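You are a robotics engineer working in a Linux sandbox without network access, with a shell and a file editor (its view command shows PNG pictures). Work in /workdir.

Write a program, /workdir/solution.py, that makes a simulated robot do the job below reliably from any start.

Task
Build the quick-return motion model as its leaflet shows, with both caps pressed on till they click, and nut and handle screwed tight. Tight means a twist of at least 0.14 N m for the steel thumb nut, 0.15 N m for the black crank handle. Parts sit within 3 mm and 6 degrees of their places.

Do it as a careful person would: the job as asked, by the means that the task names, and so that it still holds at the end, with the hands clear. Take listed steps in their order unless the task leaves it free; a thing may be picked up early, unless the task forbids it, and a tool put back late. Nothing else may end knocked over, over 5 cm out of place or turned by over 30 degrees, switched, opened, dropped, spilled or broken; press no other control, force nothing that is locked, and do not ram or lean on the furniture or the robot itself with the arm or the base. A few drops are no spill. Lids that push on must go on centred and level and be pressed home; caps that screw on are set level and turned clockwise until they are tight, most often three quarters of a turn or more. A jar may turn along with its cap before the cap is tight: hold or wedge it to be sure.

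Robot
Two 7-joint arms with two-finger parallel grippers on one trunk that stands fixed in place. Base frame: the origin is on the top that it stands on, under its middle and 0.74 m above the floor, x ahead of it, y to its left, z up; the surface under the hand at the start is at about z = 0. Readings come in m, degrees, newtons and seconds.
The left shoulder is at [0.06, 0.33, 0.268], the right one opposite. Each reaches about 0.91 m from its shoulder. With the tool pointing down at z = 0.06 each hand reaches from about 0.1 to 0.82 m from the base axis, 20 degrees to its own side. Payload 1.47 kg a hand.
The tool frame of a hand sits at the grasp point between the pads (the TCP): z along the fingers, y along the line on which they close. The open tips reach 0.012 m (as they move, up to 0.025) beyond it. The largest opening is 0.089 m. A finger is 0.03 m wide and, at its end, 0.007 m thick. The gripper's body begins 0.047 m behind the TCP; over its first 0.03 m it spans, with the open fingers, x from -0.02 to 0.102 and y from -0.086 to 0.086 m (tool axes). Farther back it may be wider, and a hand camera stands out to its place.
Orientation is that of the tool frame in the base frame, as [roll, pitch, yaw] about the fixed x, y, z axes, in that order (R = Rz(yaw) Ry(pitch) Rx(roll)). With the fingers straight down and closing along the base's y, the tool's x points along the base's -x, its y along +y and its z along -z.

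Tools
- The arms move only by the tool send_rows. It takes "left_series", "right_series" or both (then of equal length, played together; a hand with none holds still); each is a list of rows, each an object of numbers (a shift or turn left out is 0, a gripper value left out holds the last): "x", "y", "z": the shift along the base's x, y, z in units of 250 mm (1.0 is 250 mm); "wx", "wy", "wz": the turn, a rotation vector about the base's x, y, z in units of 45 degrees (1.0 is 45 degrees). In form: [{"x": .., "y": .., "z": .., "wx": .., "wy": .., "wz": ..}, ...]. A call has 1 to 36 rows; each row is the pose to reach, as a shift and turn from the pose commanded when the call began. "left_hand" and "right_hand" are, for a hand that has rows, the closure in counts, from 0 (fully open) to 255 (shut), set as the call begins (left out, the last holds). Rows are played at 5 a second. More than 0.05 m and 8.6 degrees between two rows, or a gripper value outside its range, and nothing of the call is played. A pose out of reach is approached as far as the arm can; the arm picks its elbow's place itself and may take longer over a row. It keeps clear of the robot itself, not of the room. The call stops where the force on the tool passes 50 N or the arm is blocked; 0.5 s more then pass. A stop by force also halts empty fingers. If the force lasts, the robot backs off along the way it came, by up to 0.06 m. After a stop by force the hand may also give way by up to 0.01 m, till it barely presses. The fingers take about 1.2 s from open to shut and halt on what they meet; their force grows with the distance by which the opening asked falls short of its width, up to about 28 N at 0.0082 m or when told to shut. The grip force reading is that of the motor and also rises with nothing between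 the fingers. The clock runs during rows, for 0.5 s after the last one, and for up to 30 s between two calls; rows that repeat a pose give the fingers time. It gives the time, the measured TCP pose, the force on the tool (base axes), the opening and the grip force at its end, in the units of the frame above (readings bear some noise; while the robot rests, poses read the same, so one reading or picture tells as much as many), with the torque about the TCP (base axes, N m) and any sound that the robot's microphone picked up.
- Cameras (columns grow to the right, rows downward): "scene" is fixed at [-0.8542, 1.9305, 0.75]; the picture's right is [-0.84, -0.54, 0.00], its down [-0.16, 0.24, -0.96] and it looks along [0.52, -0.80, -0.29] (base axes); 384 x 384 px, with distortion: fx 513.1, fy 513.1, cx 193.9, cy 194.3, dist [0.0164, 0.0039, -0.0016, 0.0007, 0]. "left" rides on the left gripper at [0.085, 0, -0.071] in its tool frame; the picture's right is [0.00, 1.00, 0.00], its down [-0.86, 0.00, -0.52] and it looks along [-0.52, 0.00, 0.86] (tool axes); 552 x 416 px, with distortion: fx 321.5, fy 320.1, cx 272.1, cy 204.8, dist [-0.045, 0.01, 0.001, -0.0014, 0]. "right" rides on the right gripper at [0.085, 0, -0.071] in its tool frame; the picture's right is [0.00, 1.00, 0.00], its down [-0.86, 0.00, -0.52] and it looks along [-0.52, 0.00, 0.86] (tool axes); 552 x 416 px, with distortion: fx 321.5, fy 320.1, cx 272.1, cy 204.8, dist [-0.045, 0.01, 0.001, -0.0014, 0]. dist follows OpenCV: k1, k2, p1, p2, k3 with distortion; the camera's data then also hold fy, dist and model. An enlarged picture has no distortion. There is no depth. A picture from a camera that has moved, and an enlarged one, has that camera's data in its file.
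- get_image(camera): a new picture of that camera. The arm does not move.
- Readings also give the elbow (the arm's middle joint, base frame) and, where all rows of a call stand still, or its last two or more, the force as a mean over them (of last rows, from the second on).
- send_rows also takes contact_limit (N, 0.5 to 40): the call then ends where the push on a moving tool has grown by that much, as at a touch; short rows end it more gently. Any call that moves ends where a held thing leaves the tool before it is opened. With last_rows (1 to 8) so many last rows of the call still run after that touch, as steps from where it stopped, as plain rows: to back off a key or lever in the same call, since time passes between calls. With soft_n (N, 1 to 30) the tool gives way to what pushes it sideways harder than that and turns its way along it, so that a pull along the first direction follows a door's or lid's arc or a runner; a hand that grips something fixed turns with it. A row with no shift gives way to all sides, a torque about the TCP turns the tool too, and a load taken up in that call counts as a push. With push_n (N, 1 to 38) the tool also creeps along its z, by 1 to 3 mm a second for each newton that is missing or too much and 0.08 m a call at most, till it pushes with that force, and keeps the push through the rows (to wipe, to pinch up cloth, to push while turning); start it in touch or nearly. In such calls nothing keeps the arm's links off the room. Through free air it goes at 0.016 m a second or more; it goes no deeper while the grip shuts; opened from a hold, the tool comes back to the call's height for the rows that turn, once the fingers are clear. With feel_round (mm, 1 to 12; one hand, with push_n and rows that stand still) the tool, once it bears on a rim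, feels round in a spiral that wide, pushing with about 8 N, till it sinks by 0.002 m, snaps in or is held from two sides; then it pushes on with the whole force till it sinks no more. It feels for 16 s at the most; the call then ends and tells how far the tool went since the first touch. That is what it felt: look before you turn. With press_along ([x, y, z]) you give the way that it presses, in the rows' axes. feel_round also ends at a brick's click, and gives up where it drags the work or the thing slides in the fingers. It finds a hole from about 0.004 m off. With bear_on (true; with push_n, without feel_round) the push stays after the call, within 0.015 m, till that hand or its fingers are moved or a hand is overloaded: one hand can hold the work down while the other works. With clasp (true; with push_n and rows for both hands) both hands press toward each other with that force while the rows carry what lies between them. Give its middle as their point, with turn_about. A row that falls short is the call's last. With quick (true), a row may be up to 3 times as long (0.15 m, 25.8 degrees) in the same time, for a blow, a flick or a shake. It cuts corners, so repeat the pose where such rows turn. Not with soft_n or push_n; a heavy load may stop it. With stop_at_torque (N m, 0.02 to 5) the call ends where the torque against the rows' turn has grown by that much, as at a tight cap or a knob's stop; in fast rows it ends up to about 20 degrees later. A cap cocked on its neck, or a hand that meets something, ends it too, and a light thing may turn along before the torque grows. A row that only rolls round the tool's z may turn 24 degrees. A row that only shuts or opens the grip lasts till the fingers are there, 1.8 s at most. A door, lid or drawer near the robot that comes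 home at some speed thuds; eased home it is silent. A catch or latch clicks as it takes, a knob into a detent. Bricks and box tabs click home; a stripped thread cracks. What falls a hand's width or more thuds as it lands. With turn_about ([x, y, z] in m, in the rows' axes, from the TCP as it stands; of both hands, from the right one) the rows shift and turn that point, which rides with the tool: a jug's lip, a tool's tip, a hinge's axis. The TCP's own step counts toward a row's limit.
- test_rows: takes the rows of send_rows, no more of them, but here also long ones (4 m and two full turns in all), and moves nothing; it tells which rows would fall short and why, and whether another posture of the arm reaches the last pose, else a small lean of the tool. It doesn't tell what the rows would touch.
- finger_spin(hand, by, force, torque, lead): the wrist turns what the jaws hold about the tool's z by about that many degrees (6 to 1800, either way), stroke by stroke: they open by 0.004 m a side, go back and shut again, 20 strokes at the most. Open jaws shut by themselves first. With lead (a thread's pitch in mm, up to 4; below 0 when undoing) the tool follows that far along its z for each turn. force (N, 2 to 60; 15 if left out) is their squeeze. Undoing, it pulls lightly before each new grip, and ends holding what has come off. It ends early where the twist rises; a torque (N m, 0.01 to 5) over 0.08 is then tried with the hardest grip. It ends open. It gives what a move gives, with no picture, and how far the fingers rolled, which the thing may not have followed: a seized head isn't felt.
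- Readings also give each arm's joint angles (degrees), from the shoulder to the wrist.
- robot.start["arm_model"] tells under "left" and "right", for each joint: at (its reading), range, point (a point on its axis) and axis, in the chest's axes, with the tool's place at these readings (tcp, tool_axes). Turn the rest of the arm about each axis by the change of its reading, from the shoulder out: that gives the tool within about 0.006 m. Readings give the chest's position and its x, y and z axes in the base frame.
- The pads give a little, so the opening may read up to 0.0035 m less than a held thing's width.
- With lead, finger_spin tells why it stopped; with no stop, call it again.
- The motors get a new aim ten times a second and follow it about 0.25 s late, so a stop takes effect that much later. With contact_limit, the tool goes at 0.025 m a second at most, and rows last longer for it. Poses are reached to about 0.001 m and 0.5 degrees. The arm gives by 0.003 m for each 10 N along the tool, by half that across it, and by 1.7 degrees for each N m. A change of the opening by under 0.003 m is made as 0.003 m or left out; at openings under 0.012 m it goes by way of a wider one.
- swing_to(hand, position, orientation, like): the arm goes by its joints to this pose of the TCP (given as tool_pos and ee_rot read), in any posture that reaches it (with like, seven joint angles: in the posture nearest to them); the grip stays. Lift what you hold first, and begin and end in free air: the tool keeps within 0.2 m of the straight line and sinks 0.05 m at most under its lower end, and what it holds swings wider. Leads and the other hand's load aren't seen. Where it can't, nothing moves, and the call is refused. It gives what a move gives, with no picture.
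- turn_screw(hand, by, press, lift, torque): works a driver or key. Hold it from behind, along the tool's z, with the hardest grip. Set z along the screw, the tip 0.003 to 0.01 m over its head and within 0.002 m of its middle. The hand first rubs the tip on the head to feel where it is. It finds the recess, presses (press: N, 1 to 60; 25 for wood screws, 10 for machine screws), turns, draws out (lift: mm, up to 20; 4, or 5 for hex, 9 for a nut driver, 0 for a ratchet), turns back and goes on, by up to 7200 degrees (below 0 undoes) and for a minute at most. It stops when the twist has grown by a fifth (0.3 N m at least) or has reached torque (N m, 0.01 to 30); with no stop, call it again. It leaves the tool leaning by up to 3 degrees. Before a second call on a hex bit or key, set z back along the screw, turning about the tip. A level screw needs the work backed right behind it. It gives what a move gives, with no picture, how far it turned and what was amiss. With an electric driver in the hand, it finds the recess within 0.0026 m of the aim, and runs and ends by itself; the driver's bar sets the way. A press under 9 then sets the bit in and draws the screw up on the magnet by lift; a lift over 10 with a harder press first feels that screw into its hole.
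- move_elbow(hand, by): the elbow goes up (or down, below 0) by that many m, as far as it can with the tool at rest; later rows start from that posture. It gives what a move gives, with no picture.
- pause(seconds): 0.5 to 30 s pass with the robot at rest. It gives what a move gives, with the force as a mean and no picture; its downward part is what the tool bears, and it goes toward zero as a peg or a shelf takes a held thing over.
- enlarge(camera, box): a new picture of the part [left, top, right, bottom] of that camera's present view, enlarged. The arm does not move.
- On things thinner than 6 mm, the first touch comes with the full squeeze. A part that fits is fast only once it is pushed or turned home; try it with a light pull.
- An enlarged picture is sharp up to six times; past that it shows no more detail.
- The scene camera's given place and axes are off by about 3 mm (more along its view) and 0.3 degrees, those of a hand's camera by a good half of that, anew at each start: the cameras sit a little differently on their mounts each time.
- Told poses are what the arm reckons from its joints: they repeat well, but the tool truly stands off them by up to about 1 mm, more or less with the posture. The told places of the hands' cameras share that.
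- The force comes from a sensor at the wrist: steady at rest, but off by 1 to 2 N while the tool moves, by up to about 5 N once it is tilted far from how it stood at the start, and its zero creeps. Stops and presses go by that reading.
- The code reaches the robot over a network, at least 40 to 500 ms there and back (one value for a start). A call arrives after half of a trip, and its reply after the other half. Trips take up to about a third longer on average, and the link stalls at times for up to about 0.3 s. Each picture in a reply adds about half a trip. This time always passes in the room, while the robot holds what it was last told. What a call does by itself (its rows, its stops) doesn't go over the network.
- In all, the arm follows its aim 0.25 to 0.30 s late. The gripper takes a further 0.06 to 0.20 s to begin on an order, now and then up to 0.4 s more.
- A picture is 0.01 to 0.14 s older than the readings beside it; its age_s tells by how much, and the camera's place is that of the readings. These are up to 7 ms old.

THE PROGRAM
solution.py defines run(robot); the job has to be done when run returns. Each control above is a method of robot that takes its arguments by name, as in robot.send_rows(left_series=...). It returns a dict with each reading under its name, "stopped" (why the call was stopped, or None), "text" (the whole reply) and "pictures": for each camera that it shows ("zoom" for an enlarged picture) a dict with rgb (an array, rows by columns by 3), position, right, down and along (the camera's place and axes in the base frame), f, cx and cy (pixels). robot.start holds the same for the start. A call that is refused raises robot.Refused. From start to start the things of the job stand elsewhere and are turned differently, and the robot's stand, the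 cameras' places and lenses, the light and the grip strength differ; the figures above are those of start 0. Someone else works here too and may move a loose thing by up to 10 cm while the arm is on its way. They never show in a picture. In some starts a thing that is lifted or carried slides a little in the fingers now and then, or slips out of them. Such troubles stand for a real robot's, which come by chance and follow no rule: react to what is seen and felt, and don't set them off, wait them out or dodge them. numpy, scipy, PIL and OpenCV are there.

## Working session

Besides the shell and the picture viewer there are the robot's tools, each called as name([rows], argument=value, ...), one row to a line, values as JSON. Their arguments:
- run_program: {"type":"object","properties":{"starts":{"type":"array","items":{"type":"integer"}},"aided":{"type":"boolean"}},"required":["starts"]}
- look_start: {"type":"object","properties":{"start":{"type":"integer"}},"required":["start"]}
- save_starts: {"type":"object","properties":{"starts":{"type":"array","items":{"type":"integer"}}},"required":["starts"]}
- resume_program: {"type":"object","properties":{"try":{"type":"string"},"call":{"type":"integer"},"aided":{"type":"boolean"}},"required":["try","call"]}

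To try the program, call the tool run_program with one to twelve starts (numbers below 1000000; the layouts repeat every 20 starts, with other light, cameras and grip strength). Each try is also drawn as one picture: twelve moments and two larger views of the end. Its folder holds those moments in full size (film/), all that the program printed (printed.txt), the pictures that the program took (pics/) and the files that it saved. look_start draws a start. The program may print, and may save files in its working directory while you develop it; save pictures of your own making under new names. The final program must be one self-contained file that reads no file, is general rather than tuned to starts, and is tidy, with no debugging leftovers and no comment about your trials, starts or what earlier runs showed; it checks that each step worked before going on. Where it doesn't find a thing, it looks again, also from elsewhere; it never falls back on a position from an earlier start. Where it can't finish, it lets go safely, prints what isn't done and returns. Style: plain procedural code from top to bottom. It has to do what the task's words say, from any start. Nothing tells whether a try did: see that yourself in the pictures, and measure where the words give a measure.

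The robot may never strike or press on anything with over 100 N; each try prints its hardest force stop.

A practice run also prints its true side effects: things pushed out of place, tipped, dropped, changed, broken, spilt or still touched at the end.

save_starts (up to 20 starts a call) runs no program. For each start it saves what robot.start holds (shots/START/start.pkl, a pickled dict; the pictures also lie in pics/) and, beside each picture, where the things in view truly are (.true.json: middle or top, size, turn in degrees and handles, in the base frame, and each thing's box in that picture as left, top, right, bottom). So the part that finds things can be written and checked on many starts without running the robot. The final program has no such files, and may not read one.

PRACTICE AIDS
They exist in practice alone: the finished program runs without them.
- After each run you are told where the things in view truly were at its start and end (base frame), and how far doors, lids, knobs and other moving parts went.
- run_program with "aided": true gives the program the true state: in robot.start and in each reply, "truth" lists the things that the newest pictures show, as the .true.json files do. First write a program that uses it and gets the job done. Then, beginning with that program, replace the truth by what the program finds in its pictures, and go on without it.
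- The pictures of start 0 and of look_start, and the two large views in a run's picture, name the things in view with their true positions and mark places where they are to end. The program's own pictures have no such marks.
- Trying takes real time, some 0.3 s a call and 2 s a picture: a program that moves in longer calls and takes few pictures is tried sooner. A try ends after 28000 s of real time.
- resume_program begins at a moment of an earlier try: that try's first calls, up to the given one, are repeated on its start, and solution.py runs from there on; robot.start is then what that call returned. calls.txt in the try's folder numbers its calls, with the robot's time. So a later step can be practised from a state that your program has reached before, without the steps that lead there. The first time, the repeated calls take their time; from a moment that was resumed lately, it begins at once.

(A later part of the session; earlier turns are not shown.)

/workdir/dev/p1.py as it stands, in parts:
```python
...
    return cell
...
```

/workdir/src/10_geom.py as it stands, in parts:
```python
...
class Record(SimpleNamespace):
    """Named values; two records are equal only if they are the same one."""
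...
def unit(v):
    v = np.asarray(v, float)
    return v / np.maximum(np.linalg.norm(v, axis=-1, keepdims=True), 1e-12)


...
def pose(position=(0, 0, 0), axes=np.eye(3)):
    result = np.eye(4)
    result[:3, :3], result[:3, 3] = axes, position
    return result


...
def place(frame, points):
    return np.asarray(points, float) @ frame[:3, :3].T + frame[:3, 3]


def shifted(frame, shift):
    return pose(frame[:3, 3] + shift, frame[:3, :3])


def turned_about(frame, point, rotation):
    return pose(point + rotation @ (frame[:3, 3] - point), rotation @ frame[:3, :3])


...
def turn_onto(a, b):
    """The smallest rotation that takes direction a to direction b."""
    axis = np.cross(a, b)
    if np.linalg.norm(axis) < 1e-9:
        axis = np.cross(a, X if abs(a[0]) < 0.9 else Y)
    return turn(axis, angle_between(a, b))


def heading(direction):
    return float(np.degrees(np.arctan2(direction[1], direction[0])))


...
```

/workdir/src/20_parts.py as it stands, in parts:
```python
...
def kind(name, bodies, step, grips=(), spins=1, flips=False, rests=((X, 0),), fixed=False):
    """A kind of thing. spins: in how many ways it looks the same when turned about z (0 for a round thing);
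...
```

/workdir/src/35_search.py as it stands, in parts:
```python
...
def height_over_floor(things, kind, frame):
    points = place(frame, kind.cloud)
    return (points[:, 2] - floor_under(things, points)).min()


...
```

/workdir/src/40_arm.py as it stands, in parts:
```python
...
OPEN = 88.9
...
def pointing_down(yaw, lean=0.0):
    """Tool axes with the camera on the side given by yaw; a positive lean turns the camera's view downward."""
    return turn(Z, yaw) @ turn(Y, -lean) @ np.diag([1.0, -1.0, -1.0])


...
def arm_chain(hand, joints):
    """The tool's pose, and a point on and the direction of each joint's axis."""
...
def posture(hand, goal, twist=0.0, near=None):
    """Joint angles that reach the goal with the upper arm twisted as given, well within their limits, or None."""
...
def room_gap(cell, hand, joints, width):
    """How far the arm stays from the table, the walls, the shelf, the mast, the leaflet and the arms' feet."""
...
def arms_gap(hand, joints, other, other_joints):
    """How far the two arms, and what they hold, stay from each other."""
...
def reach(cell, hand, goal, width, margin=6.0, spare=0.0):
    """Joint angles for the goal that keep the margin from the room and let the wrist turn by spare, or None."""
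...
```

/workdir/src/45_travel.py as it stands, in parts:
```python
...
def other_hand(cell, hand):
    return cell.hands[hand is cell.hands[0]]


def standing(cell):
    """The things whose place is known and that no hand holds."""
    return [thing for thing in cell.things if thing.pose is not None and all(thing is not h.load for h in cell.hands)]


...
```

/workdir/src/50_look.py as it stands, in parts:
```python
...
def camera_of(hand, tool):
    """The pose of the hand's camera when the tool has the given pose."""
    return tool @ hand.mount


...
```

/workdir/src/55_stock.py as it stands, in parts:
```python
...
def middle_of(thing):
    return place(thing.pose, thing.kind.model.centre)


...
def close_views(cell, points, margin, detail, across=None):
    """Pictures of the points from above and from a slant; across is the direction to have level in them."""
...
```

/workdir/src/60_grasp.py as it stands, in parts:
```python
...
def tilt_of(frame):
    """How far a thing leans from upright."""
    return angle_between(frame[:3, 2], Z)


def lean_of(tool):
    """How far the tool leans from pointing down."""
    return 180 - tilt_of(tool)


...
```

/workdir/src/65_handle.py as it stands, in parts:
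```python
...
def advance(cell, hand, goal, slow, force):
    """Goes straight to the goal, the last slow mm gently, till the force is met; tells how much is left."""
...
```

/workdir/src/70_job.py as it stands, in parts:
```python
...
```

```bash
            if way is not None and travel(cell, hand, shifted(way.tool, HOVER * Z)):
                advance(cell, hand, way.tool, 8, 4)
                let_go(cell, hand, width + 12)
                move(cell, hand, shifted(hand.tool, 8 * Z), 3)
                withdraw(cell, hand)
                set_fingers(cell, hand, OPEN)
                return True
    return False
E
cat > src/70_job.py <<'E'


# ---------------------------------------------------------------- the seats on the motion board

def placed(cell, kind):
    return [thing for thing in cell.things if thing.placed and thing.kind is kind]


def seat_of(cell, kind, number):
    """Where the part belongs, as things now stand.

    marks: the points that decide the place; bases: the parts that carry them; depth: how far the part goes down
    from the first touch; lean: how far the tool may lean; short: how far the part may slide down by itself.
    """
    def seat(at, level, angle, marks, depth, bases=(), lean=32, short=2, spare=20):
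        return Record(pose=cell.board.pose @ pose((*at, level), turn(Z, angle)), depth=depth, lean=lean, short=short,
                      marks=place(cell.board.pose, [(*spot, z) for spot, z in marks]), spare=spare, entry=np.zeros(3),
                      bases=[thing for base in bases for thing in placed(cell, base)])

    def spot_on(base, point):
        return place(inverse(cell.board.pose) @ placed(cell, base)[0].pose, point)[:2]

    if kind is WHEEL:
        return seat(AXLE, WHEEL_LEVEL, 90, [(AXLE, 33), (TIMING_HOLE, BOARD_TOP)], 16)
    if kind is PIN:
        hole = spot_on(WHEEL, (-33, 0, 8))
        result = seat(TIMING_HOLE, 8, 0, [(hole, 27), (AXLE, 37)], 19, [WHEEL], lean=47, short=13)
        result.entry = cell.board.pose[:3, :2] @ (hole - TIMING_HOLE)
        return result
    if kind is RAIL:
        x = RAIL_TRACKS[number]
        return seat((x, RAIL_MIDDLE), BOARD_TOP, 90, [((x, RAIL_MIDDLE + y), 26) for y in (-48, 48)], 12)
    if kind is DOUBLE_ARROW:
        return seat(ARROW_PLACE, BOARD_TOP, 90, [(np.add(ARROW_PLACE, (0, y)), 23) for y in (-22, 22)], 9)
    if kind is CURVED_ARROW:
        return seat(AXLE, BOARD_TOP, 0, [(polar(64, angle, AXLE), 23) for angle in (-125, -80)], 9)
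    if kind is NUT:
        return seat(PIVOT, 46, 0, [(PIVOT, 53)], 10, lean=8, short=0)
    crank = spot_on(WHEEL, (CRANK, 0, 38))
    if kind is ARM:
        return seat(PIVOT, ARM_LEVEL, heading(crank - PIVOT), [(PIVOT, 53), (crank, 53)], 20, [WHEEL])
    if kind is HANDLE:
        return seat(crank, 47, 0, [(crank, 54)], 10, [WHEEL], lean=8, short=0)
    tip = spot_on(ARM, (ARM_LENGTH, 0, 23))
    if kind is BLOCK:
        return seat(crank, ARM_LEVEL, heading(tip - PIVOT), [(crank, 53)], 20, [WHEEL, ARM], lean=17, short=6)
    if kind is RAM:
        y = tip[1] - np.sqrt(LINK_LENGTH ** 2 - (RAM_TRACK - tip[0]) ** 2)
        return seat((RAM_TRACK, y), BOARD_TOP, 90, [(tip, 57)] + [((x, y), 30) for x in RAIL_TRACKS], 14, [ARM])
    ram = spot_on(RAM, (0, 0, 44))
    if kind is LINK:
        return seat((tip + ram) / 2, LINK_LEVEL, heading(tip - ram), [(tip, 57), (ram, 57)], 14, [ARM, RAM])
    at = (ram, tip)[number]
    return seat(at, 52, 0, [(at, 57)], 8, [(RAM, ARM)[number], LINK], lean=8, short=0)


def refit_assembly(cell, bases, views):
    """Fits the motion board and the given parts on it to the views; tells whether they are as expected."""
    built = [thing for thing in standing(cell) if thing.placed or thing is cell.board]

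    def fit_all(shift):
        poses, merits = {thing: shifted(thing.pose, shift) for thing in built}, []
        for thing in [cell.board] + bases:
            others = [(other.kind.model, poses[other]) for other in built if other is not thing and other.placed]
            spreads = ((2, 2, 1), (0.15, 0.15, 0.5)) if thing is cell.board else ((1, 1, 0.7), (0.4, 0.4, 1.5))
            frame = refine(thing.kind.model, poses[thing], views, (2, 1, 0.5, 0.3), others, belief(poses[thing], *spreads))
            merits.append(support(thing.kind.model, frame, views, others).edges)
            change = frame @ inverse(poses[thing])
            poses.update({other: change @ poses[other] for other in (built if thing is cell.board else [thing])})
        return np.mean(merits[1:] or merits), poses

    merit, poses = fit_all(np.zeros(3))
    if merit < 0.45:
        merit, poses = max([(merit, poses)] + [fit_all(shift) for shift in (3 * X, -3 * X, 3 * Y, -3 * Y)],
                           key=lambda fit: fit[0])
    if merit > 0.25:
        for thing, frame in poses.items():
            thing.pose = frame
    return merit > 0.25


def marks_in_view(hand, tool, marks):
    """The share of the marks' surroundings that the camera sees past the fingers and the held part."""
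    points = place(inverse(tool), (marks[:, None] + 6 * np.array([X, -X, Y, -Y, Z / 2, -Z])).reshape(-1, 3))
    pixels = project(whole_view(hand, np.eye(4)), points)[0]
    rays = (points + np.linspace(0, 0.7, 20)[:, None, None] * (hand.mount[:3, 3] - points)).reshape(-1, 3)
    gaps = box_gaps(hand_boxes(round(hand.width))[:8], rays)
    if hand.load is not None:
        gaps = np.minimum(gaps, box_gaps(hand.load.kind.model.bounds[None], place(inverse(hand.in_hand), rays)))
    return ((gaps.reshape(20, -1).min(0) > 2) & (pixels > 8).all(1) & (pixels < PICTURE - 8).all(1)).mean()


def views_of_seat(cell, hand, tool, marks):
    """Two pictures of the marks from poses near the given one of the tool."""
    around, centre, options = surroundings(standing(cell), tool[:3, 3]), marks.mean(0), []
    ahead = unit(tool[:3, 0] * (1, 1, 0))
    for x, y, z in itertools.product(range(-75, 76, 25), (0, -25, 25, -45, 45, -70, 70), (20, 45, 75)):
        stop = shifted(tool, x * ahead + y * np.cross(Z, ahead) + z * Z)
        options.append((marks_in_view(hand, stop, marks) - np.linalg.norm((x, y, z)) / 400, stop))
    views = []
    while options and len(views) < 2:
        merit, stop = options.pop(max(range(len(options)), key=lambda i: options[i][0]))
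        load_gap = 10 if hand.load is None else boxes_gap(around, stop @ hand.in_hand, hand.load.kind.model.bounds[None])
        if min(load_gap, hand_gap(around, stop, hand.width)) > 8 and travel(cell, hand, stop):
            views.append(look(cell, hand, marks, 24, 4.5))
            sight = views[-1].camera[:3, 3] - centre
            options = [(merit + min(angle_between(camera_of(hand, stop)[:3, 3] - centre, sight), 25) / 50, stop)
                       for merit, stop in options]
    return views


def find_board_again(cell):
    x, y = cell.board.pose[:2, 3]
    for spots in ([(x + 50, y - 90, 0), (x + 50, y + 90, 0)], [(380, cell.middle + y, 20) for y in (-250, 0, 250)]):
        if find_board(cell, overviews(cell, spots)):
            return True
    return False


# ---------------------------------------------------------------- fitting the parts

def seating_now(cell, hand, seat):
    return seating(hand, hand.load.kind, hand.in_hand, hand.grip_width, seat,
                   surroundings(standing(cell), seat.pose[:3, 3]), reach_checker(cell))


def line_up(cell, hand, number):
    """Brings the held part to just above its seat; gives the seat and the tool's pose at it, or None."""
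    kind = hand.load.kind
    seat = seat_of(cell, kind, number)
    way = seating_now(cell, hand, seat)
    views = views_of_seat(cell, hand, shifted(seat.pose @ way.alike @ inverse(hand.in_hand), seat.depth * Z), seat.marks)
    if len(views) < 2 or not still_holds(cell, hand):
        return None
    if not refit_assembly(cell, seat.bases, views):
        find_board_again(cell)
        return None
    seat = seat_of(cell, kind, number)
    above = seat.entry + (seat.depth + 5) * Z
    if not travel(cell, hand, shifted(seat.pose @ way.alike @ inverse(hand.in_hand), above + 10 * Z)) \
            or not measure_load(cell, hand):
        return None
    way = seating_now(cell, hand, seat)
    if way is None:
        return None
    tool = seat.pose @ way.alike @ inverse(hand.in_hand)
    if turn_size(tool[:3, :3] @ hand.tool[:3, :3].T) > 3 and not travel(cell, hand, shifted(tool, above + 10 * Z)):
        return None
    seat.short = way.short
    return (seat, tool) if adjust(cell, hand, shifted(tool, above)) else None


def slide_on(cell, hand, seat, tool):
    """Lowers the held part onto its seat; tells whether it went on."""
    if np.linalg.norm(seat.entry) > 0.4:
        if advance(cell, hand, shifted(tool, seat.entry + 13 * Z), 20, 6) > 2:
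            return False
        adjust(cell, hand, shifted(tool, 13 * Z))
    return advance(cell, hand, shifted(tool, (seat.short or -1) * Z), 30, 6) < 2.5


def press_on(cell, hand, seat, tool):
    """Presses the held cap on till it clicks."""
    advance(cell, hand, tool, 30, 4)
    for force in (20, 30, 38):
        reply = move(cell, hand, hand.tool, rest=8, push_n=force)
        if "click" in reply["text"]:
            return True
    return False


def screw_on(cell, hand, seat, tool):
    """Turns the held nut or handle down till it is tight."""
    advance(cell, hand, tool, 30, 4)
    for _ in range(6):
        reply = take_readings(cell, cell.robot.finger_spin(hand=hand.name, by=1800, force=25, torque=0.25, lead=1))
        if reply["stopped"]:
            return True
    return False


def check_seated(cell, hand, thing, seat):
    """Looks whether the part sits on its seat, and notes where it is."""
    model, spot = thing.kind.model, place(seat.pose, thing.kind.model.centre)
    others = [(other.kind.model, other.pose) for other in standing(cell) if other.placed]
    points = place(seat.pose, thing.kind.cloud[::10])
    view = look(cell, hand, points, 8, 3.5)
    frame = refine(model, seat.pose, [view], (2, 1, 0.5, 0.3), others, belief(seat.pose, (1.5, 1.5, 0.3), (0.4, 0.4, 2)))
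    thing.placed = support(model, frame, [view], others).edges > 0.3 and same_pose(thing.kind, frame, seat.pose, 2, 4)
    if thing.placed:
        thing.pose = frame
    return thing.placed


def install(cell, hand, number):
    """Fits the held part; tells whether it sits as it should."""
    thing, aim = hand.load, line_up(cell, hand, number)
    if aim is None:
        return False
    seat, tool = aim
    action = press_on if thing.kind is CAP else screw_on if thing.kind in (NUT, HANDLE) else slide_on
    if not action(cell, hand, seat, tool):
        move(cell, hand, shifted(hand.tool, (seat.depth + 20) * Z), 4)
        measure_load(cell, hand)
        return False
    let_go(cell, hand, hand.grip_width + 9)
    move(cell, hand, shifted(hand.tool, 20 * Z), 5)
    move(cell, hand, shifted(hand.tool, 50 * Z), 15, width=OPEN, rest=2)
    return check_seated(cell, hand, thing, seat)


def fit_part(cell, kind, number):
    """Fetches a part of the kind and fits it, trying again after a mishap; tells whether it is fitted."""
    thing = min((thing for thing in cell.things if thing.kind is kind and not thing.placed),
                key=lambda thing: thing.pose is None)
    for _ in range(14):
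        hand = holder_of(cell, thing)
        if hand is None:
            if not locate(cell, thing):
                return False
            plan = plan_pick(cell, thing, seat_of(cell, kind, number))
            if plan is None:
                return False
            pick(cell, thing, plan)
        elif seating_now(cell, hand, seat_of(cell, kind, number)) is None:
            put_down(cell, hand)
        elif install(cell, hand, number):
            return True
    return False


STEPS = ((WHEEL, 0), (PIN, 0), (ARM, 0), (BLOCK, 0), (RAIL, 0), (RAIL, 1), (RAM, 0), (LINK, 0), (CAP, 0), (CAP, 1),
         (HANDLE, 0), (NUT, 0), (DOUBLE_ARROW, 0), (CURVED_ARROW, 0))


def run(robot):
    cell = new_cell(robot)
    if not take_stock(cell):
        print("Not done: the motion board was not found.")
        return
    for kind, number in STEPS:
        if not fit_part(cell, kind, number):
            print("Not done: the", kind.name)
            return
E
cat > dev/t_log.py <<'E'

# ---- dev only
import pickle,time,sys,os,traceback
np.set_printoptions(precision=1,suppress=True,linewidth=200)
DEV=Record(n=0,calls=0,truth={},cell=None,t=0.0,pics=0,stop=None,depth=0,only=None)
TN={'motion board':BOARD,'parts board':TRAY,'blue crank wheel':WHEEL,'orange timing pin':PIN,'yellow slotted arm':ARM,'brass slide block':BLOCK,'guide rail':RAIL,'green ram':RAM,'black link':LINK,'curved red arrow':CURVED_ARROW,'double red arrow':DOUBLE_ARROW,'white push cap':CAP,'steel thumb nut':NUT,'black crank handle':HANDLE}
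KINDS={k.name:k for k in list(TN.values())+[REST,HOLDER]}
LOG=open('log.txt','w',buffering=1)
def say(*a): print('%4d %4.0f'%(DEV.calls,DEV.t),*a,file=LOG)
class Spy:
    def __init__(s,r): s.r=r; s.start=r.start; s.Refused=r.Refused
    def __getattr__(s,n):
        f=getattr(s.r,n)
        def g(**k):
            try: r=f(**k)
            except s.Refused as e: DEV.calls+=1; say('   REFUSED',n,str(e)[:200]); raise
            DEV.calls+=1; DEV.t=r.get('time',DEV.t); DEV.last=r
            if 'truth' in r:
                ts=r['truth']; DEV.truth=ts['things'] if isinstance(ts,dict) else ts
            extra={x:r[x] for x in r if x.split('_')[0] not in ('left','right','chest') and x not in ('time','text','pictures','truth','stopped','chest position','chest axes')}
            if (r.get('stopped') or extra or n=='finger_spin' or 'push_n' in k) and n!='enlarge':
                h=k.get('hand') or ('left' if 'left_series' in k else 'right')
                say('   .',n,{x:v for x,v in k.items() if 'series' not in x and x not in ('like','position','orientation')},'|',r.get('stopped'),extra,'z %.1f'%(r[h+'_tool_pos'][2]*1000),'F',r[h+'_contact_force'],'M',r[h+'_moment'],'w %.1f'%(r[h+'_gripper_width']*1000))
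                if n=='finger_spin' or 'push_n' in k: say('     ',[l for l in r['text'].split('\n') if not l.startswith(('left_','right_','chest','time'))])
            return r
        return g
def true_err(kind,frame):
    p=place(frame,kind.model.centre); tr=[t for t in DEV.truth if TN.get(t['name']) is kind]
    if not tr: return 'tilt %.0f'%tilt_of(frame)
    t=min(tr,key=lambda t:np.linalg.norm(np.array(t['centre'])*1000-p))
    return 'err %s tilt %.0f/%s'%(p-np.array(t['centre'])*1000,tilt_of(frame),t.get('tilt'))
def snap(name,views,items,others=()):
    ims=[]
    for v in views:
        k=min(1.5,620/v.rgb.shape[1]); im=cv2.resize(np.clip(v.rgb[:,:,::-1].astype(np.float32)*(0.75+0.25*v.free[...,None]),0,255).astype(np.uint8),None,fx=k,fy=k,interpolation=cv2.INTER_AREA)
        for m,T in items:
            i,o=edges_in_view(m,T,v,others,3000); px=(project(v,place(T,m.edge[i]))[0]+.5)*k-.5
            for p,q in zip(px,o): cv2.circle(im,(int(p[0]*16),int(p[1]*16)),11,(0,0,255) if q else (0,255,0),-1,cv2.LINE_AA,4)
        ims.append(im)
    if ims:
        H=max(i.shape[0] for i in ims); cv2.imwrite('s%04d_%s.jpg'%(DEV.calls,name.replace(' ','_')),np.hstack([cv2.copyMakeBorder(i,0,H-i.shape[0],0,4,0) for i in ims]))
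def keep(name,views,**k):
    pickle.dump(dict(views=[dict(jpg=cv2.imencode('.png',np.clip(v.rgb.astype(np.float32)*0.7,0,255).astype(np.uint8))[1],camera=v.camera,focal=v.focal,centre=v.centre,free=cv2.imencode('.png',v.free)[1],distance=v.distance) for v in views],truth=DEV.truth,**k),open('k%04d_%s.pkl'%(DEV.calls,name.replace(' ','_')),'wb'))
def state_of(cell): return [(t.kind.name,None if t.pose is None else t.pose.copy(),t.placed) for t in cell.things]
def wrap(name):
    def deco(w):
        f=globals()[name]; globals()[name]=lambda *a,**k:w(f,*a,**k)
    return deco
@wrap('photograph')
def _(f,*a):
    v=f(*a); DEV.views=getattr(DEV,'views',[])[-1:]+[v]; return v
@wrap('support')
def _(f,*a):
    DEV.fit=f(*a); return DEV.fit
@wrap('take_stock')
def _(f,cell):
    t=time.process_time(); r=f(cell); say('stock',r,'cpu %.0f'%(time.process_time()-t),'board',cell.board.pose[:3,3],'%.1f'%heading(cell.board.pose[:3,0]),'leaf',cell.leaflet[:2,3],[h.mount[:3,3]-LENS for h in cell.hands])
    return r
@wrap('inspect')
def _(f,cell,thing):
    t=time.process_time(); st=state_of(cell); r=f(cell,thing); fit=support(thing.kind.model,thing.pose,DEV.views)
    say(' inspect',thing.kind.name,r,middle_of(thing),'s%.2f'%fit.score,true_err(thing.kind,thing.pose),'cpu %.1f'%(time.process_time()-t))
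    snap('insp_'+thing.kind.name,DEV.views,[(thing.kind.model,thing.pose)]); keep('insp_'+thing.kind.name,DEV.views,state=st,index=cell.things.index(thing),pose=thing.pose); return r
@wrap('plan_pick')
def _(f,cell,thing,seat):
    t=time.process_time(); p=f(cell,thing,seat)
    say(' plan',None if p is None else '%s cost %.2f open +%d pitch %.0f lean %.0f yaw %.0f at %s'%(p.hand.name,p.cost,p.opening-p.width,lean_of(p.frame),lean_of(thing.pose@p.frame),heading((thing.pose@p.frame)[:3,0]),place(p.frame,(0,0,finger_tip(p.width)))),'cpu %.1f'%(time.process_time()-t)); return p
@wrap('pick')
def _(f,cell,thing,plan):
    r=f(cell,thing,plan); say(' pick',r,'w %.1f/%.1f'%(plan.hand.width,plan.width)); return r
@wrap('measure_load')
def _(f,cell,hand):
    old=getattr(hand,'in_hand',None); t=time.process_time(); r=f(cell,hand)
    if r:
        k=hand.load.kind; v=DEV.views[-1]
        say('  load e%.2f'%support(k.model,hand.in_hand,[v]).edges,'d',(place(hand.in_hand,k.model.centre)-place(old,k.model.centre)).round(2).tolist(),Rotation.from_matrix(hand.in_hand[:3,:3]@old[:3,:3].T).as_rotvec(degrees=True),true_err(k,hand.tool@hand.in_hand),'cpu %.1f'%(time.process_time()-t))
        snap('load_'+k.name,[v],[(k.model,hand.in_hand)]); keep('load_'+k.name,[v],kind=k.name,old=old,pose=hand.in_hand,width=hand.grip_width,tool=hand.tool)
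    else: say('  LOST')
    return r
@wrap('refit_assembly')
def _(f,cell,bases,views):
    old={t:t.pose for t in [cell.board]+bases}; t0=time.process_time(); st=state_of(cell); r=f(cell,bases,views); pl=[(t.kind.model,t.pose) for t in cell.things if t.placed]
    say('  seat',r,*['%s e%.2f d%s'%(t.kind.name[-5:],support(t.kind.model,t.pose,views,[o for o in pl if o[1] is not t.pose]).edges,middle_of(t)-place(old[t],t.kind.model.centre)) for t in old],'cpu %.1f'%(time.process_time()-t0))
    snap('seat',views,[(t.kind.model,t.pose) for t in old],pl); keep('seat',views,state=st,bases=[cell.things.index(b) for b in bases]); return r
@wrap('advance')
def _(f,cell,hand,*a):
    r=f(cell,hand,*a); say('  advance left %.1f'%r,'F',hand.force,'off',(hand.tool[:2,3]-a[0][:2,3]).round(2).tolist()); return r
@wrap('travel')
def _(f,cell,hand,goal,*a):
    r=f(cell,hand,goal,*a)
    if not r: say('  TRAVEL FAILED',hand.name,hand.tool[:3,3],'->',goal[:3,3],'lean %.0f yaw %.0f'%(lean_of(goal),heading(goal[:3,0])))
    return r
@wrap('check_seated')
def _(f,cell,hand,thing,seat):
    r=f(cell,hand,thing,seat); say(' seated',r,'e%.2f'%DEV.fit.edges,'d',middle_of(thing)-place(seat.pose,thing.kind.model.centre),'truth vs seat',true_err(thing.kind,seat.pose))
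    snap('seated_'+thing.kind.name,DEV.views[-1:],[(thing.kind.model,thing.pose)]); keep('seated_'+thing.kind.name,DEV.views[-1:],state=state_of(cell),index=cell.things.index(thing),seat=seat.pose); return r
@wrap('put_down')
def _(f,cell,hand):
    r=f(cell,hand); say(' put_down',r,hand.tool[:3,3],'lean %.0f'%lean_of(hand.tool)); return r
def checkpoint(cell,name):
    pickle.dump(dict(things=state_of(cell),cell={k:v for k,v in vars(cell).items() if k not in ('robot','hands','things','board')},hands=[{k:v for k,v in vars(h).items() if k!='load'} for h in cell.hands],calls=DEV.calls),open(name,'wb'))
def restore(cell,name):
    d=pickle.load(open(name,'rb')); vars(cell).update(d['cell']); DEV.calls=d['calls']
    cell.things=[Record(kind=KINDS[n],pose=p,placed=q) for n,p,q in d['things']]; cell.board=[t for t in cell.things if t.kind is BOARD][0]
    for h,v in zip(cell.hands,d['hands']): vars(h).update(v)
@wrap('fit_part')
def _(f,cell,kind,number):
    if len(placed(cell,kind))>number: return True
    if DEV.only is not None and kind not in DEV.only: return DEV.stop is None
    checkpoint(cell,'c%04d.pkl'%DEV.calls); say('STEP',kind.name,number); r=f(cell,kind,number)
    if not r: say('FAILED',kind.name)
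    return r and kind is not DEV.stop
if os.path.exists('/workdir/dev/conf.py'): exec(open('/workdir/dev/conf.py').read())
@wrap('run')
def _(f,robot):
    robot=Spy(robot); t=time.time()
    if getattr(DEV,'resume',None):
        st=robot.start; robot.start=dict(pickle.load(open('/workdir/shots/0/start.pkl','rb')),**{k:v for k,v in st.items() if k!='pictures'})
        globals()['take_stock']=lambda cell:(restore(cell,DEV.resume),take_readings(cell,st),True)[-1]
    try: f(robot)
    except Exception: say(traceback.format_exc()); print('CRASH')
    say('END real %.0f cpu %.0f'%(time.time()-t,time.process_time()))
E
echo "DEV.stop=BLOCK" > dev/conf.py; dev/build.sh dev/t_log.py
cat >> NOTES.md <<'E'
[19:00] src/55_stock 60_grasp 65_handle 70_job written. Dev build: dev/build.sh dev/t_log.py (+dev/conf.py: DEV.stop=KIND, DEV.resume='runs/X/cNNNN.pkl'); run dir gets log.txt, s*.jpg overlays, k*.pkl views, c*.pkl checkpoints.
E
cat > dev/p1.py <<'E'
exec(open('/workdir/dev/lib.py').read())
KINDS={k.name:k for k in list(NAMES.values())+[REST,HOLDER]}
def cell_of(s):
    cell=new_cell(Record(start=start_of(0))); f=pickle.load(open(f'data/found{s}.pkl','rb'))
    cell.things=[Record(kind=KINDS[n],pose=p,placed=False) for n,p,_ in f]; cell.board=cell.things[0]; cell.middle=cell.board.pose[1,3]; cell.wall=cell.middle-630
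    cell.leaflet=pose((530,cell.middle,0)); cell.leaflet_reach=235
    for t in cell.things[1:]:
        if not t.kind.fixed: t.pose=shifted(t.pose,-Z*min(0,height_over_floor(cell.things,t.kind,t.pose)))
    return cell
if __name__=='__main__':
  for s in map(int,sys.argv[1:]):
    cell=cell_of(s); out=[]
    for k,n in STEPS:
        th=[t for t in cell.things if t.kind is k and not t.placed][0]; seat=seat_of(cell,k,n); t=time.time(); p=plan_pick(cell,th,seat)
        if p is None: out.append('%s NONE(%.0f) %.0fs'%(k.name[-5:],tilt_of(th.pose),time.time()-t))
        else:
            w=seating(p.hand,k,inverse(p.frame),p.width,seat,surroundings([o for o in cell.things if o is not th],seat.pose[:3,3]),reach_checker(cell))
            out.append('%s %s%.1f+%d p%.0f %s %.0fs'%(k.name[-5:],p.hand.name[0],p.cost,p.opening-p.width,lean_of(p.frame),'LAY(%.0f)'%tilt_of(th.pose) if w is None else 's%d'%w.short,time.time()-t))
        th.pose=seat.pose; th.placed=True
    print(s,' | '.join(out))
E
timeout 550 python3 dev/p1.py 35
```

```text
10_geom.py
20_parts.py
30_fit.py
35_search.py
40_arm.py
45_travel.py
50_look.py
2043 solution.py
35 wheel r1.7+18 p0 s0 1s | g pin l4.7+18 p30 s1 14s | d arm l0.9+18 p0 s0 0s | block l2.4+18 p0 s6 1s |  rail r1.6+18 p0 s0 0s |  rail r1.8+18 p0 s0 1s | ram r0.7+18 p0 s1 0s | link r0.9+11 p0 s0 0s | h cap l1.4+18 p0 s0 0s | h cap l1.0+18 p0 s0 0s | andle l3.6+17 p75 LAY(90) 4s | b nut l0.2+18 p0 s0 0s | arrow r2.4+18 p15 s0 1s | arrow r0.9+18 p0 LAY(0) 5s
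```

run_program(starts=[15], aided=true)

```text
start 15: the program ran to its end; ended at 182 s after 120 calls; force stops 0; side effects: none; picture: runs/015_start15/film.png
truly, at the start (base frame, m): motion board middle [0.279, -0.1, 0.028], turned -90.0 degrees; blue crank wheel middle [0.247, 0.252, 0.027], turned 112.0 degrees; orange timing pin middle [0.489, 0.318, 0.026], turned -77.0 degrees; yellow slotted arm middle [0.4, 0.393, 0.02], turned -3.0 degrees; brass slide block middle [0.461, 0.248, 0.013], turned -139.0 degrees; guide rail middle [0.239, -0.396, 0.015], turned 79.0 degrees; guide rail middle [0.396, -0.364, 0.015], turned 4.0 degrees; green ram middle [0.342, -0.36, 0.03], turned 82.0 degrees; black link middle [0.265, -0.486, 0.021], turned 1.0 degrees; curved red arrow middle [0.355, -0.544, 0.012], turned -160.0 degrees; double red arrow middle [0.477, -0.437, 0.014], turned 62.0 degrees; white push cap middle [0.459, 0.173, 0.015], turned -93.0 degrees; steel thumb nut middle [0.337, 0.274, 0.015], turned -15.0 degrees; black crank handle middle [0.405, 0.176, 0.019], turned 168.0 degrees; motion model leaflet middle [0.626, -0.09, 0.133], turned -90.0 degrees; parts board middle [0.349, 0.273, 0.014], turned -93.0 degrees
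truly, at the end (base frame, m): motion board middle [0.279, -0.1, 0.028], turned -90.0 degrees; blue crank wheel middle [0.247, 0.252, 0.027], turned 112.0 degrees; orange timing pin middle [0.489, 0.318, 0.026], turned -77.0 degrees; yellow slotted arm middle [0.4, 0.393, 0.02], turned -3.0 degrees; brass slide block middle [0.461, 0.248, 0.013], turned -139.0 degrees; guide rail middle [0.239, -0.396, 0.015], turned 79.0 degrees; guide rail middle [0.396, -0.364, 0.015], turned 4.0 degrees; green ram middle [0.342, -0.36, 0.03], turned 82.0 degrees; black link middle [0.265, -0.486, 0.021], turned 1.0 degrees; curved red arrow middle [0.355, -0.544, 0.012], turned -160.0 degrees; double red arrow middle [0.477, -0.437, 0.014], turned 62.0 degrees; white push cap middle [0.459, 0.173, 0.015], turned -93.0 degrees; steel thumb nut middle [0.337, 0.274, 0.015], turned -15.0 degrees; black crank handle middle [0.405, 0.176, 0.019], turned 168.0 degrees; parts board middle [0.349, 0.273, 0.014], turned -93.0 degrees; parts board middle [0.349, -0.407, 0.009], turned -89.0 degrees
Not done: the crank wheel
```

```bash
cd /workdir/runs/015_start15 && cat log.txt | cut -c1-260; ls | head -50
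```

```text
   1    3    . swing_to {'hand': 'right'} | None {'head pan, tilt': [-7.6, 68.8]} z 316.3 F [-0.1, -0.1, 0.4] M [0.0, 0.03, 0.0] w 88.8
   8    9    . swing_to {'hand': 'left'} | None {'head pan, tilt': [-7.6, 68.8]} z 315.6 F [0.5, 0.1, -0.2] M [-0.01, 0.06, 0.0] w 88.8
  15   12    . swing_to {'hand': 'right'} | None {'head pan, tilt': [-7.6, 68.8]} z 315.4 F [0.2, -0.3, 0.0] M [0.03, 0.04, 0.01] w 88.8
  22   16    . swing_to {'hand': 'right'} | None {'head pan, tilt': [-7.6, 68.8]} z 320.1 F [0.0, 0.1, 0.3] M [0.0, 0.0, -0.01] w 88.8
  23   19    . swing_to {'hand': 'left'} | None {'head pan, tilt': [-7.6, 68.8]} z 315.6 F [0.5, 0.2, -0.4] M [-0.02, 0.04, -0.01] w 88.8
  30   25    . swing_to {'hand': 'right'} | None {'head pan, tilt': [-7.6, 68.8]} z 316.0 F [-0.3, -0.1, 0.0] M [0.01, -0.04, -0.01] w 88.8
  36   25 stock True cpu 18 board [279.3 -98.8  -0.7] -90.3 leaf [532.  -88.8] [array([-0.8, -1.2,  4. ]), array([-1.3, -0.2,  1.4])]
  36   25 STEP crank wheel 0
  37   42    . swing_to {'hand': 'left'} | None {'head pan, tilt': [-7.6, 68.8]} z 140.8 F [0.0, -0.2, -0.4] M [0.06, 0.0, -0.01] w 88.8
  40   46    . swing_to {'hand': 'left'} | None {'head pan, tilt': [-7.6, 68.8]} z 147.8 F [-0.2, -0.4, -0.2] M [0.05, -0.03, 0.01] w 88.8
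  42   46  inspect crank wheel True [247.  252.   26.8] s0.66 err [-0.   0.  -0.2] tilt 0/0 cpu 0.9
  42   46  plan right cost 1.70 open +18 pitch 0 lean 0 yaw 22 at [11.   0.   8.5] cpu 0.5
  42   46   TRAVEL FAILED right [ 343.  -497.8  316.3] -> [236.9 247.7  86.7] lean 0 yaw 22
  42   46  pick False w 88.8/24.0
  43   53    . swing_to {'hand': 'left'} | None {'head pan, tilt': [-7.6, 68.8]} z 139.6 F [0.0, 0.0, -0.1] M [0.0, 0.01, 0.01] w 88.8
  46   56    . swing_to {'hand': 'left'} | None {'head pan, tilt': [-7.6, 68.8]} z 146.9 F [0.1, 0.0, -0.1] M [0.0, 0.0, 0.01] w 88.8
  48   56  inspect crank wheel True [246.3 251.7  27.4] s0.57 err [-0.7 -0.3  0.4] tilt 0/0 cpu 0.8
  48   56  plan right cost 1.70 open +18 pitch 0 lean 0 yaw 22 at [11.   0.   8.5] cpu 0.5
  48   56   TRAVEL FAILED right [ 343.  -497.8  316.2] -> [236.2 247.7  87.3] lean 0 yaw 22
  48   56  pick False w 88.8/24.0
  49   64    . swing_to {'hand': 'left'} | None {'head pan, tilt': [-7.6, 68.8]} z 140.8 F [0.1, -0.1, -0.1] M [0.02, 0.02, 0.01] w 88.8
  52   67    . swing_to {'hand': 'left'} | None {'head pan, tilt': [-7.6, 68.8]} z 147.5 F [0.0, -0.1, 0.0] M [0.02, -0.01, 0.01] w 88.8
  54   67  inspect crank wheel True [247.1 252.   26.7] s0.65 err [ 0.1 -0.  -0.3] tilt 0/0 cpu 0.8
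  54   67  plan right cost 1.70 open +18 pitch 0 lean 0 yaw 22 at [11.   0.   8.5] cpu 0.4
  54   67   TRAVEL FAILED right [ 343.  -497.8  316.3] -> [236.9 247.5  86.6] lean 0 yaw 22
  54   67  pick False w 88.8/24.0
  55   75    . swing_to {'hand': 'left'} | None {'head pan, tilt': [-7.6, 68.8]} z 139.6 F [0.1, -0.2, -0.1] M [0.03, 0.02, 0.0] w 88.8
  58   77    . swing_to {'hand': 'left'} | None {'head pan, tilt': [-7.6, 68.8]} z 146.7 F [0.2, 0.0, 0.2] M [0.0, 0.02, 0.02] w 88.8
  60   77  inspect crank wheel True [246.7 251.5  27.7] s0.58 err [-0.3 -0.5  0.7] tilt 0/0 cpu 0.8
  60   77  plan right cost 1.70 open +18 pitch 0 lean 0 yaw 22 at [11.   0.   8.5] cpu 0.4
  60   77   TRAVEL FAILED right [ 343.  -497.8  316.2] -> [236.6 247.5  87.6] lean 0 yaw 22
  60   77  pick False w 88.8/24.0
  61   85    . swing_to {'hand': 'left'} | None {'head pan, tilt': [-7.6, 68.8]} z 140.2 F [0.4, 0.0, 0.1] M [0.0, 0.04, 0.02] w 88.8
  64   88    . swing_to {'hand': 'left'} | None {'head pan, tilt': [-7.6, 68.8]} z 148.3 F [0.1, -0.2, 0.0] M [0.04, 0.01, 0.0] w 88.8
  66   88  inspect crank wheel True [247.2 251.8  26.5] s0.64 err [ 0.2 -0.2 -0.5] tilt 0/0 cpu 0.7
  66   88  plan right cost 1.70 open +18 pitch 0 lean 0 yaw 22 at [11.   0.   8.5] cpu 0.4
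  66   88   TRAVEL FAILED right [ 343.  -497.8  316.3] -> [237.  247.5  86.4] lean 0 yaw 22
  66   88  pick False w 88.8/24.0
  67   96    . swing_to {'hand': 'left'} | None {'head pan, tilt': [-7.6, 68.8]} z 139.1 F [-0.1, -0.2, 0.1] M [0.04, -0.01, 0.0] w 88.8
  70   99    . swing_to {'hand': 'left'} | None {'head pan, tilt': [-7.6, 68.8]} z 147.2 F [0.1, 0.1, 0.1] M [-0.01, 0.02, 0.01] w 88.8
  72   99  inspect crank wheel True [246.5 251.4  27.6] s0.58 err [-0.5 -0.6  0.6] tilt 0/0 cpu 0.7
  72   99  plan right cost 1.70 open +18 pitch 0 lean 0 yaw 22 at [11.   0.   8.5] cpu 0.5
  72   99   TRAVEL FAILED right [ 343.  -497.8  316.2] -> [236.7 247.1  87.6] lean 0 yaw 22
  72   99  pick False w 88.8/24.0
  73  107    . swing_to {'hand': 'left'} | None {'head pan, tilt': [-7.6, 68.8]} z 140.8 F [0.1, 0.1, 0.1] M [-0.02, 0.01, 0.01] w 88.8
  76  110    . swing_to {'hand': 'left'} | None {'head pan, tilt': [-7.6, 68.8]} z 147.9 F [-0.1, 0.0, 0.0] M [-0.01, -0.02, 0.01] w 88.8
  78  110  inspect crank wheel True [247.  251.7  26.6] s0.67 err [-0.  -0.3 -0.4] tilt 0/0 cpu 0.9
  78  110  plan right cost 1.70 open +18 pitch 0 lean 0 yaw 22 at [11.   0.   8.5] cpu 0.4
  78  110   TRAVEL FAILED right [ 343.  -497.8  316.3] -> [236.8 247.4  86.5] lean 0 yaw 22
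  78  110  pick False w 88.8/24.0
  79  118    . swing_to {'hand': 'left'} | None {'head pan, tilt': [-7.6, 68.8]} z 139.8 F [0.0, -0.2, 0.0] M [0.02, 0.0, 0.01] w 88.8
  82  120    . swing_to {'hand': 'left'} | None {'head pan, tilt': [-7.6, 68.8]} z 147.3 F [0.2, 0.1, 0.0] M [-0.01, 0.03, 0.01] w 88.8
  84  120  inspect crank wheel True [246.5 251.7  27.4] s0.63 err [-0.5 -0.3  0.4] tilt 0/0 cpu 0.8
  84  120  plan right cost 1.70 open +18 pitch 0 lean 0 yaw 22 at [11.   0.   8.5] cpu 0.4
  84  120   TRAVEL FAILED right [ 343.  -497.8  316.2] -> [236.4 247.7  87.4] lean 0 yaw 22
  84  120  pick False w 88.8/24.0
  85  128    . swing_to {'hand': 'left'} | None {'head pan, tilt': [-7.6, 68.8]} z 140.7 F [0.1, 0.0, 0.1] M [-0.01, 0.01, 0.02] w 88.8
  88  131    . swing_to {'hand': 'left'} | None {'head pan, tilt': [-7.6, 68.8]} z 148.2 F [0.0, 0.1, 0.0] M [-0.02, -0.01, 0.0] w 88.8
  90  131  inspect crank wheel True [246.9 252.1  26.8] s0.49 err [-0.1  0.1 -0.2] tilt 0/0 cpu 0.9
  90  131  plan right cost 1.70 open +18 pitch 0 lean 0 yaw 22 at [11.   0.   8.5] cpu 0.4
  90  131   TRAVEL FAILED right [ 343.1 -497.8  316.2] -> [236.6 247.7  86.7] lean 0 yaw 22
  90  131  pick False w 88.8/24.0
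  91  139    . swing_to {'hand': 'left'} | None {'head pan, tilt': [-7.6, 68.8]} z 139.7 F [0.0, -0.2, 0.2] M [0.03, 0.0, 0.0] w 88.8
  94  142    . swing_to {'hand': 'left'} | None {'head pan, tilt': [-7.6, 68.8]} z 146.8 F [0.2, 0.0, 0.2] M [0.0, 0.03, 0.01] w 88.8
  96  142  inspect crank wheel True [246.6 251.6  27.3] s0.62 err [-0.4 -0.4  0.3] tilt 0/0 cpu 0.7
  96  142  plan right cost 1.70 open +18 pitch 0 lean 0 yaw 22 at [11.   0.   8.5] cpu 0.4
  96  142   TRAVEL FAILED right [ 343.  -497.8  316.2] -> [236.6 247.5  87.3] lean 0 yaw 22
  96  142  pick False w 88.8/24.0
  97  150    . swing_to {'hand': 'left'} | None {'head pan, tilt': [-7.6, 68.8]} z 140.5 F [0.0, 0.0, 0.3] M [0.01, 0.03, 0.02] w 88.8
 100  152    . swing_to {'hand': 'left'} | None {'head pan, tilt': [-7.6, 68.8]} z 147.6 F [-0.2, 0.1, 0.3] M [0.0, 0.0, 0.01] w 88.8
 102  152  inspect crank wheel True [247.2 252.   26.7] s0.66 err [ 0.2 -0.  -0.3] tilt 0/0 cpu 0.8
 102  152  plan right cost 1.70 open +18 pitch 0 lean 0 yaw 22 at [11.   0.   8.5] cpu 0.4
 102  152   TRAVEL FAILED right [ 343.  -497.8  316.3] -> [237.  247.6  86.6] lean 0 yaw 22
 102  152  pick False w 88.8/24.0
 103  158    . swing_to {'hand': 'left'} | None {'head pan, tilt': [-7.6, 68.8]} z 139.6 F [0.4, 0.3, 0.5] M [-0.06, 0.05, 0.03] w 88.8
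 106  161    . swing_to {'hand': 'left'} | None {'head pan, tilt': [-7.6, 68.8]} z 147.4 F [-0.2, -0.1, 0.1] M [0.03, -0.02, 0.02] w 88.8
 108  161  inspect crank wheel True [247.1 251.6  26.6] s0.60 err [ 0.1 -0.4 -0.4] tilt 0/0 cpu 0.7
 108  161  plan right cost 1.70 open +18 pitch 0 lean 0 yaw 22 at [11.   0.   8.5] cpu 0.4
 108  161   TRAVEL FAILED right [ 343.  -497.8  316.3] -> [236.9 247.2  86.5] lean 0 yaw 22
 108  161  pick False w 88.8/24.0
 109  168    . swing_to {'hand': 'left'} | None {'head pan, tilt': [-7.6, 68.8]} z 140.2 F [-0.2, -0.1, 0.2] M [0.03, -0.02, 0.02] w 88.8
 112  171    . swing_to {'hand': 'left'} | None {'head pan, tilt': [-7.6, 68.8]} z 146.7 F [0.1, 0.0, 0.2] M [0.0, 0.02, 0.0] w 88.8
 114  171  inspect crank wheel True [246.4 251.8  27.7] s0.59 err [-0.6 -0.2  0.7] tilt 0/0 cpu 0.8
 114  171  plan right cost 1.70 open +18 pitch 0 lean 0 yaw 22 at [11.   0.   8.5] cpu 0.4
 114  171   TRAVEL FAILED right [ 343.  -497.8  316.2] -> [236.5 247.6  87.7] lean 0 yaw 22
 114  171  pick False w 88.8/24.0
 115  179    . swing_to {'hand': 'left'} | None {'head pan, tilt': [-7.6, 68.8]} z 140.6 F [0.3, 0.1, 0.3] M [-0.02, 0.03, 0.02] w 88.8
 118  182    . swing_to {'hand': 'left'} | None {'head pan, tilt': [-7.6, 68.8]} z 148.4 F [-0.1, -0.1, 0.3] M [0.03, -0.01, 0.01] w 88.8
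 120  182  inspect crank wheel True [247.2 252.1  26.9] s0.62 err [ 0.2  0.1 -0.1] tilt 0/0 cpu 0.7
 120  182  plan right cost 1.70 open +18 pitch 0 lean 0 yaw 22 at [11.   0.   8.5] cpu 0.5
 120  182   TRAVEL FAILED right [ 343.  -497.8  316.3] -> [237.  247.7  86.8] lean 0 yaw 22
 120  182  pick False w 88.8/24.0
 120  182 FAILED crank wheel
 120  182 END real 179 cpu 53
c0036.pkl
calls.txt
film
film.png
k0042_insp_crank_wheel.pkl
k0048_insp_crank_wheel.pkl
k0054_insp_crank_wheel.pkl
k0060_insp_crank_wheel.pkl
k0066_insp_crank_wheel.pkl
k0072_insp_crank_wheel.pkl
k0078_insp_crank_wheel.pkl
k0084_insp_crank_wheel.pkl
k0090_insp_crank_wheel.pkl
k0096_insp_crank_wheel.pkl
k0102_insp_crank_wheel.pkl
k0108_insp_crank_wheel.pkl
k0114_insp_crank_wheel.pkl
k0120_insp_crank_wheel.pkl
log.txt
pics
printed.txt
s0042_insp_crank_wheel.jpg
s0048_insp_crank_wheel.jpg
s0054_insp_crank_wheel.jpg
s0060_insp_crank_wheel.jpg
s0066_insp_crank_wheel.jpg
s0072_insp_crank_wheel.jpg
s0078_insp_crank_wheel.jpg
s0084_insp_crank_wheel.jpg
s0090_insp_crank_wheel.jpg
s0096_insp_crank_wheel.jpg
s0102_insp_crank_wheel.jpg
s0108_insp_crank_wheel.jpg
s0114_insp_crank_wheel.jpg
s0120_insp_crank_wheel.jpg
solution.py
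```

```bash
cd /workdir && sed -i "s/'chest position','chest axes')}/'chest position','chest axes','head pan, tilt')}/" dev/t_log.py && cat > dev/mock.py <<'E'
# kinematic stand-in: no vision, no physics
__name__='x'; exec(open('/workdir/dev/p1.py').read())
class Mock:
    class Refused(Exception): pass
    def __init__(s,cell): s.cell=cell; s.n=0; s.dist=0
    def swing_to(s,hand,position,orientation,like):
        h=s.cell.hands[hand=='right']; s.dist+=np.abs(np.array(like)-h.joints).max(); h.joints=np.array(like); h.tool=arm_chain(h,h.joints)[0]; s.n+=1; return dict(stopped=None)
def take_readings(cell,r):
    if 'left_tool_pos' in r:
        for h in cell.hands: h.joints=np.array(r[h.name+'_joint angles']); h.tool=arm_chain(h,h.joints)[0]; h.width=OPEN; h.force=np.zeros(3)
    return r
OUT=[]
def move(cell,hand,goal,step=30,width=None,rest=0,**o):
    q=posture(hand,goal,near=hand.joints)
    if q is None: OUT.append('[NOIK]')
    else:
        hand.joints=q; g=room_gap(cell,hand,q,hand.width); a=arms_gap(hand,q,other_hand(cell,hand),other_hand(cell,hand).joints)
        if g<0 or a<5: OUT.append('[gap %.0f %.0f]'%(g,a))
    hand.tool=goal
    if width is not None: hand.width=width if width>0 else cell.want
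    return dict(stopped=None,text='click')
def look(cell,hand,*a): return Record(camera=camera_of(hand,hand.tool))
def refine(model,frame,*a,**k): return frame
def support(*a): return Record(edges=1,score=1)
def inspect(cell,thing): return bool(close_views(cell,place(thing.pose,thing.kind.cloud[::10]),32,3.5,thing.pose[:3,0] if thing.kind.model.radius>45 else None)) or OUT.append('[NOVIEW]') or True
def measure_load(cell,hand): return hand.load is not None
def screw_on(cell,hand,seat,tool): advance(cell,hand,tool,30,4); return True
def wrap(name):
    def deco(w):
        f=globals()[name]; globals()[name]=lambda *a,**k:w(f,*a,**k)
    return deco
@wrap('pick')
def _(f,cell,thing,p):
    cell.want=p.width; OUT.append('%s%.1f'%(p.hand.name[0],p.cost)+('+%d'%round(p.opening-p.width) if p.opening-p.width<17 else '')+('p%.0f'%lean_of(p.frame) if lean_of(p.frame)>1 else '')); return f(cell,thing,p)
@wrap('travel')
def _(f,cell,hand,goal,*a):
    r=f(cell,hand,goal,*a)
    if not r: OUT.append('[T %s %s]'%(hand.name[0],goal[:3,3].round())); cell.failed=(hand,goal)
    return r
@wrap('put_down')
def _(f,cell,hand):
    th=hand.load; r=f(cell,hand); OUT.append('lay' if r else '[NOLAY]')
    if r:
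        t=tilt_of(th.pose); z=th.pose[:3,2]; w=Z if t<45 else -Z if t>135 else unit(z*(1,1,0)); th.pose=turned_about(th.pose,middle_of(th),turn_onto(z,w)); th.pose=shifted(th.pose,-Z*height_over_floor(standing(cell),th.kind,th.pose)); OUT.append('%.0f'%t)
    return r
for s in map(int,sys.argv[1:]):
    cell=cell_of(s); cell.robot=Mock(cell); OUT.clear(); t=time.time()
    for k,n in STEPS:
        OUT.append('| '+k.name.split()[-1][:3]); t1=time.time()
        if not fit_part(cell,k,n):
            th=[t for t in cell.things if t.kind is k and not t.placed][0]; OUT.append('FAIL(%.0f at %s)'%(tilt_of(th.pose),middle_of(th).round())); th.pose=seat_of(cell,k,n).pose; th.placed=True
            for h in cell.hands: h.load=None; h.width=OPEN
        if time.time()-t1>12: OUT.append('%.0fs'%(time.time()-t1))
    o=[]
    for x in OUT:
        if x not in o[-4:] or x[0]=='|': o.append(x)
    print(s%20,'%.0fs %d'%(time.time()-t,cell.robot.n),' '.join(o),flush=True)
E
cat > dev/p2.py <<'E'
import sys; sys.argv=sys.argv[:1]; exec(open('/workdir/dev/mock.py').read())
cell=cell_of(35); cell.robot=Mock(cell); L,R=cell.hands
print(L.points.round(),L.zero,L.limits)
g=pose((237,247.7,86.7),pointing_down(22))
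for tw in (0,35,-35,70,-70):
    q=posture(R,g,tw); print(tw,q,q is not None and room_gap(cell,R,q,88))
q=reach(cell,R,g,88)
for x, y, z in ((380, 330, 320), (330, 470, 320), (220, 580, 320), (300, 340, 440), (80, 640, 340)):
    goal = pose((x, y, z), pointing_down(heading((x - 60, y - 330)))); j=reach(cell,L,goal,88,margin=25); print(x,y,j,j is not None and arms_gap(R,q,L,j))
E
python3 dev/p2.py
```

```text
[[ 60. 330. 268.]
 [ 60. 330. 268.]
 [-33. 509. 480.]
 [  8. 495. 510.]
 [303. 327. 597.]
 [303. 327. 597.]
 [366. 284. 500.]] [  62.49  -43.62  -34.64  125.21  -23.14   92.69 -145.18] [[-175.  175.]
 [-116.  118.]
 [-175.  175.]
 [  -3.  181.]
 [-175.  175.]
 [ -95.  178.]
 [-175.  175.]]
0 [72.95 34.42  0.   93.   -0.01 52.59 50.96] 58.02832353517471
35 [ 45.32  40.    35.    91.96 -26.26  56.47  66.77] 79.53882395891648
-35 [100.59  40.   -35.    91.97  26.25  56.46  35.14] -8.279699536657887
70 [ 25.61  60.92  70.    88.93 -59.11  73.16  82.61] 79.5366052115825
-70 [120.31  60.92 -70.    88.95  59.1   73.15  19.29] -74.2793735614529
380 330 [  0.01 -31.14   0.   130.48   0.    80.66   0.01] 46.70349307783849
330 470 [-27.39 -34.37   0.   132.67   0.01  81.7    0.02] 44.54183865931583
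220 580 [-57.38 -35.86   0.   133.63   0.    82.24   0.  ] 39.405792146628045
300 340 [ -2.36 -40.05   0.   115.59   0.   104.46   0.03] 48.65932770885615
80 640 None False
```

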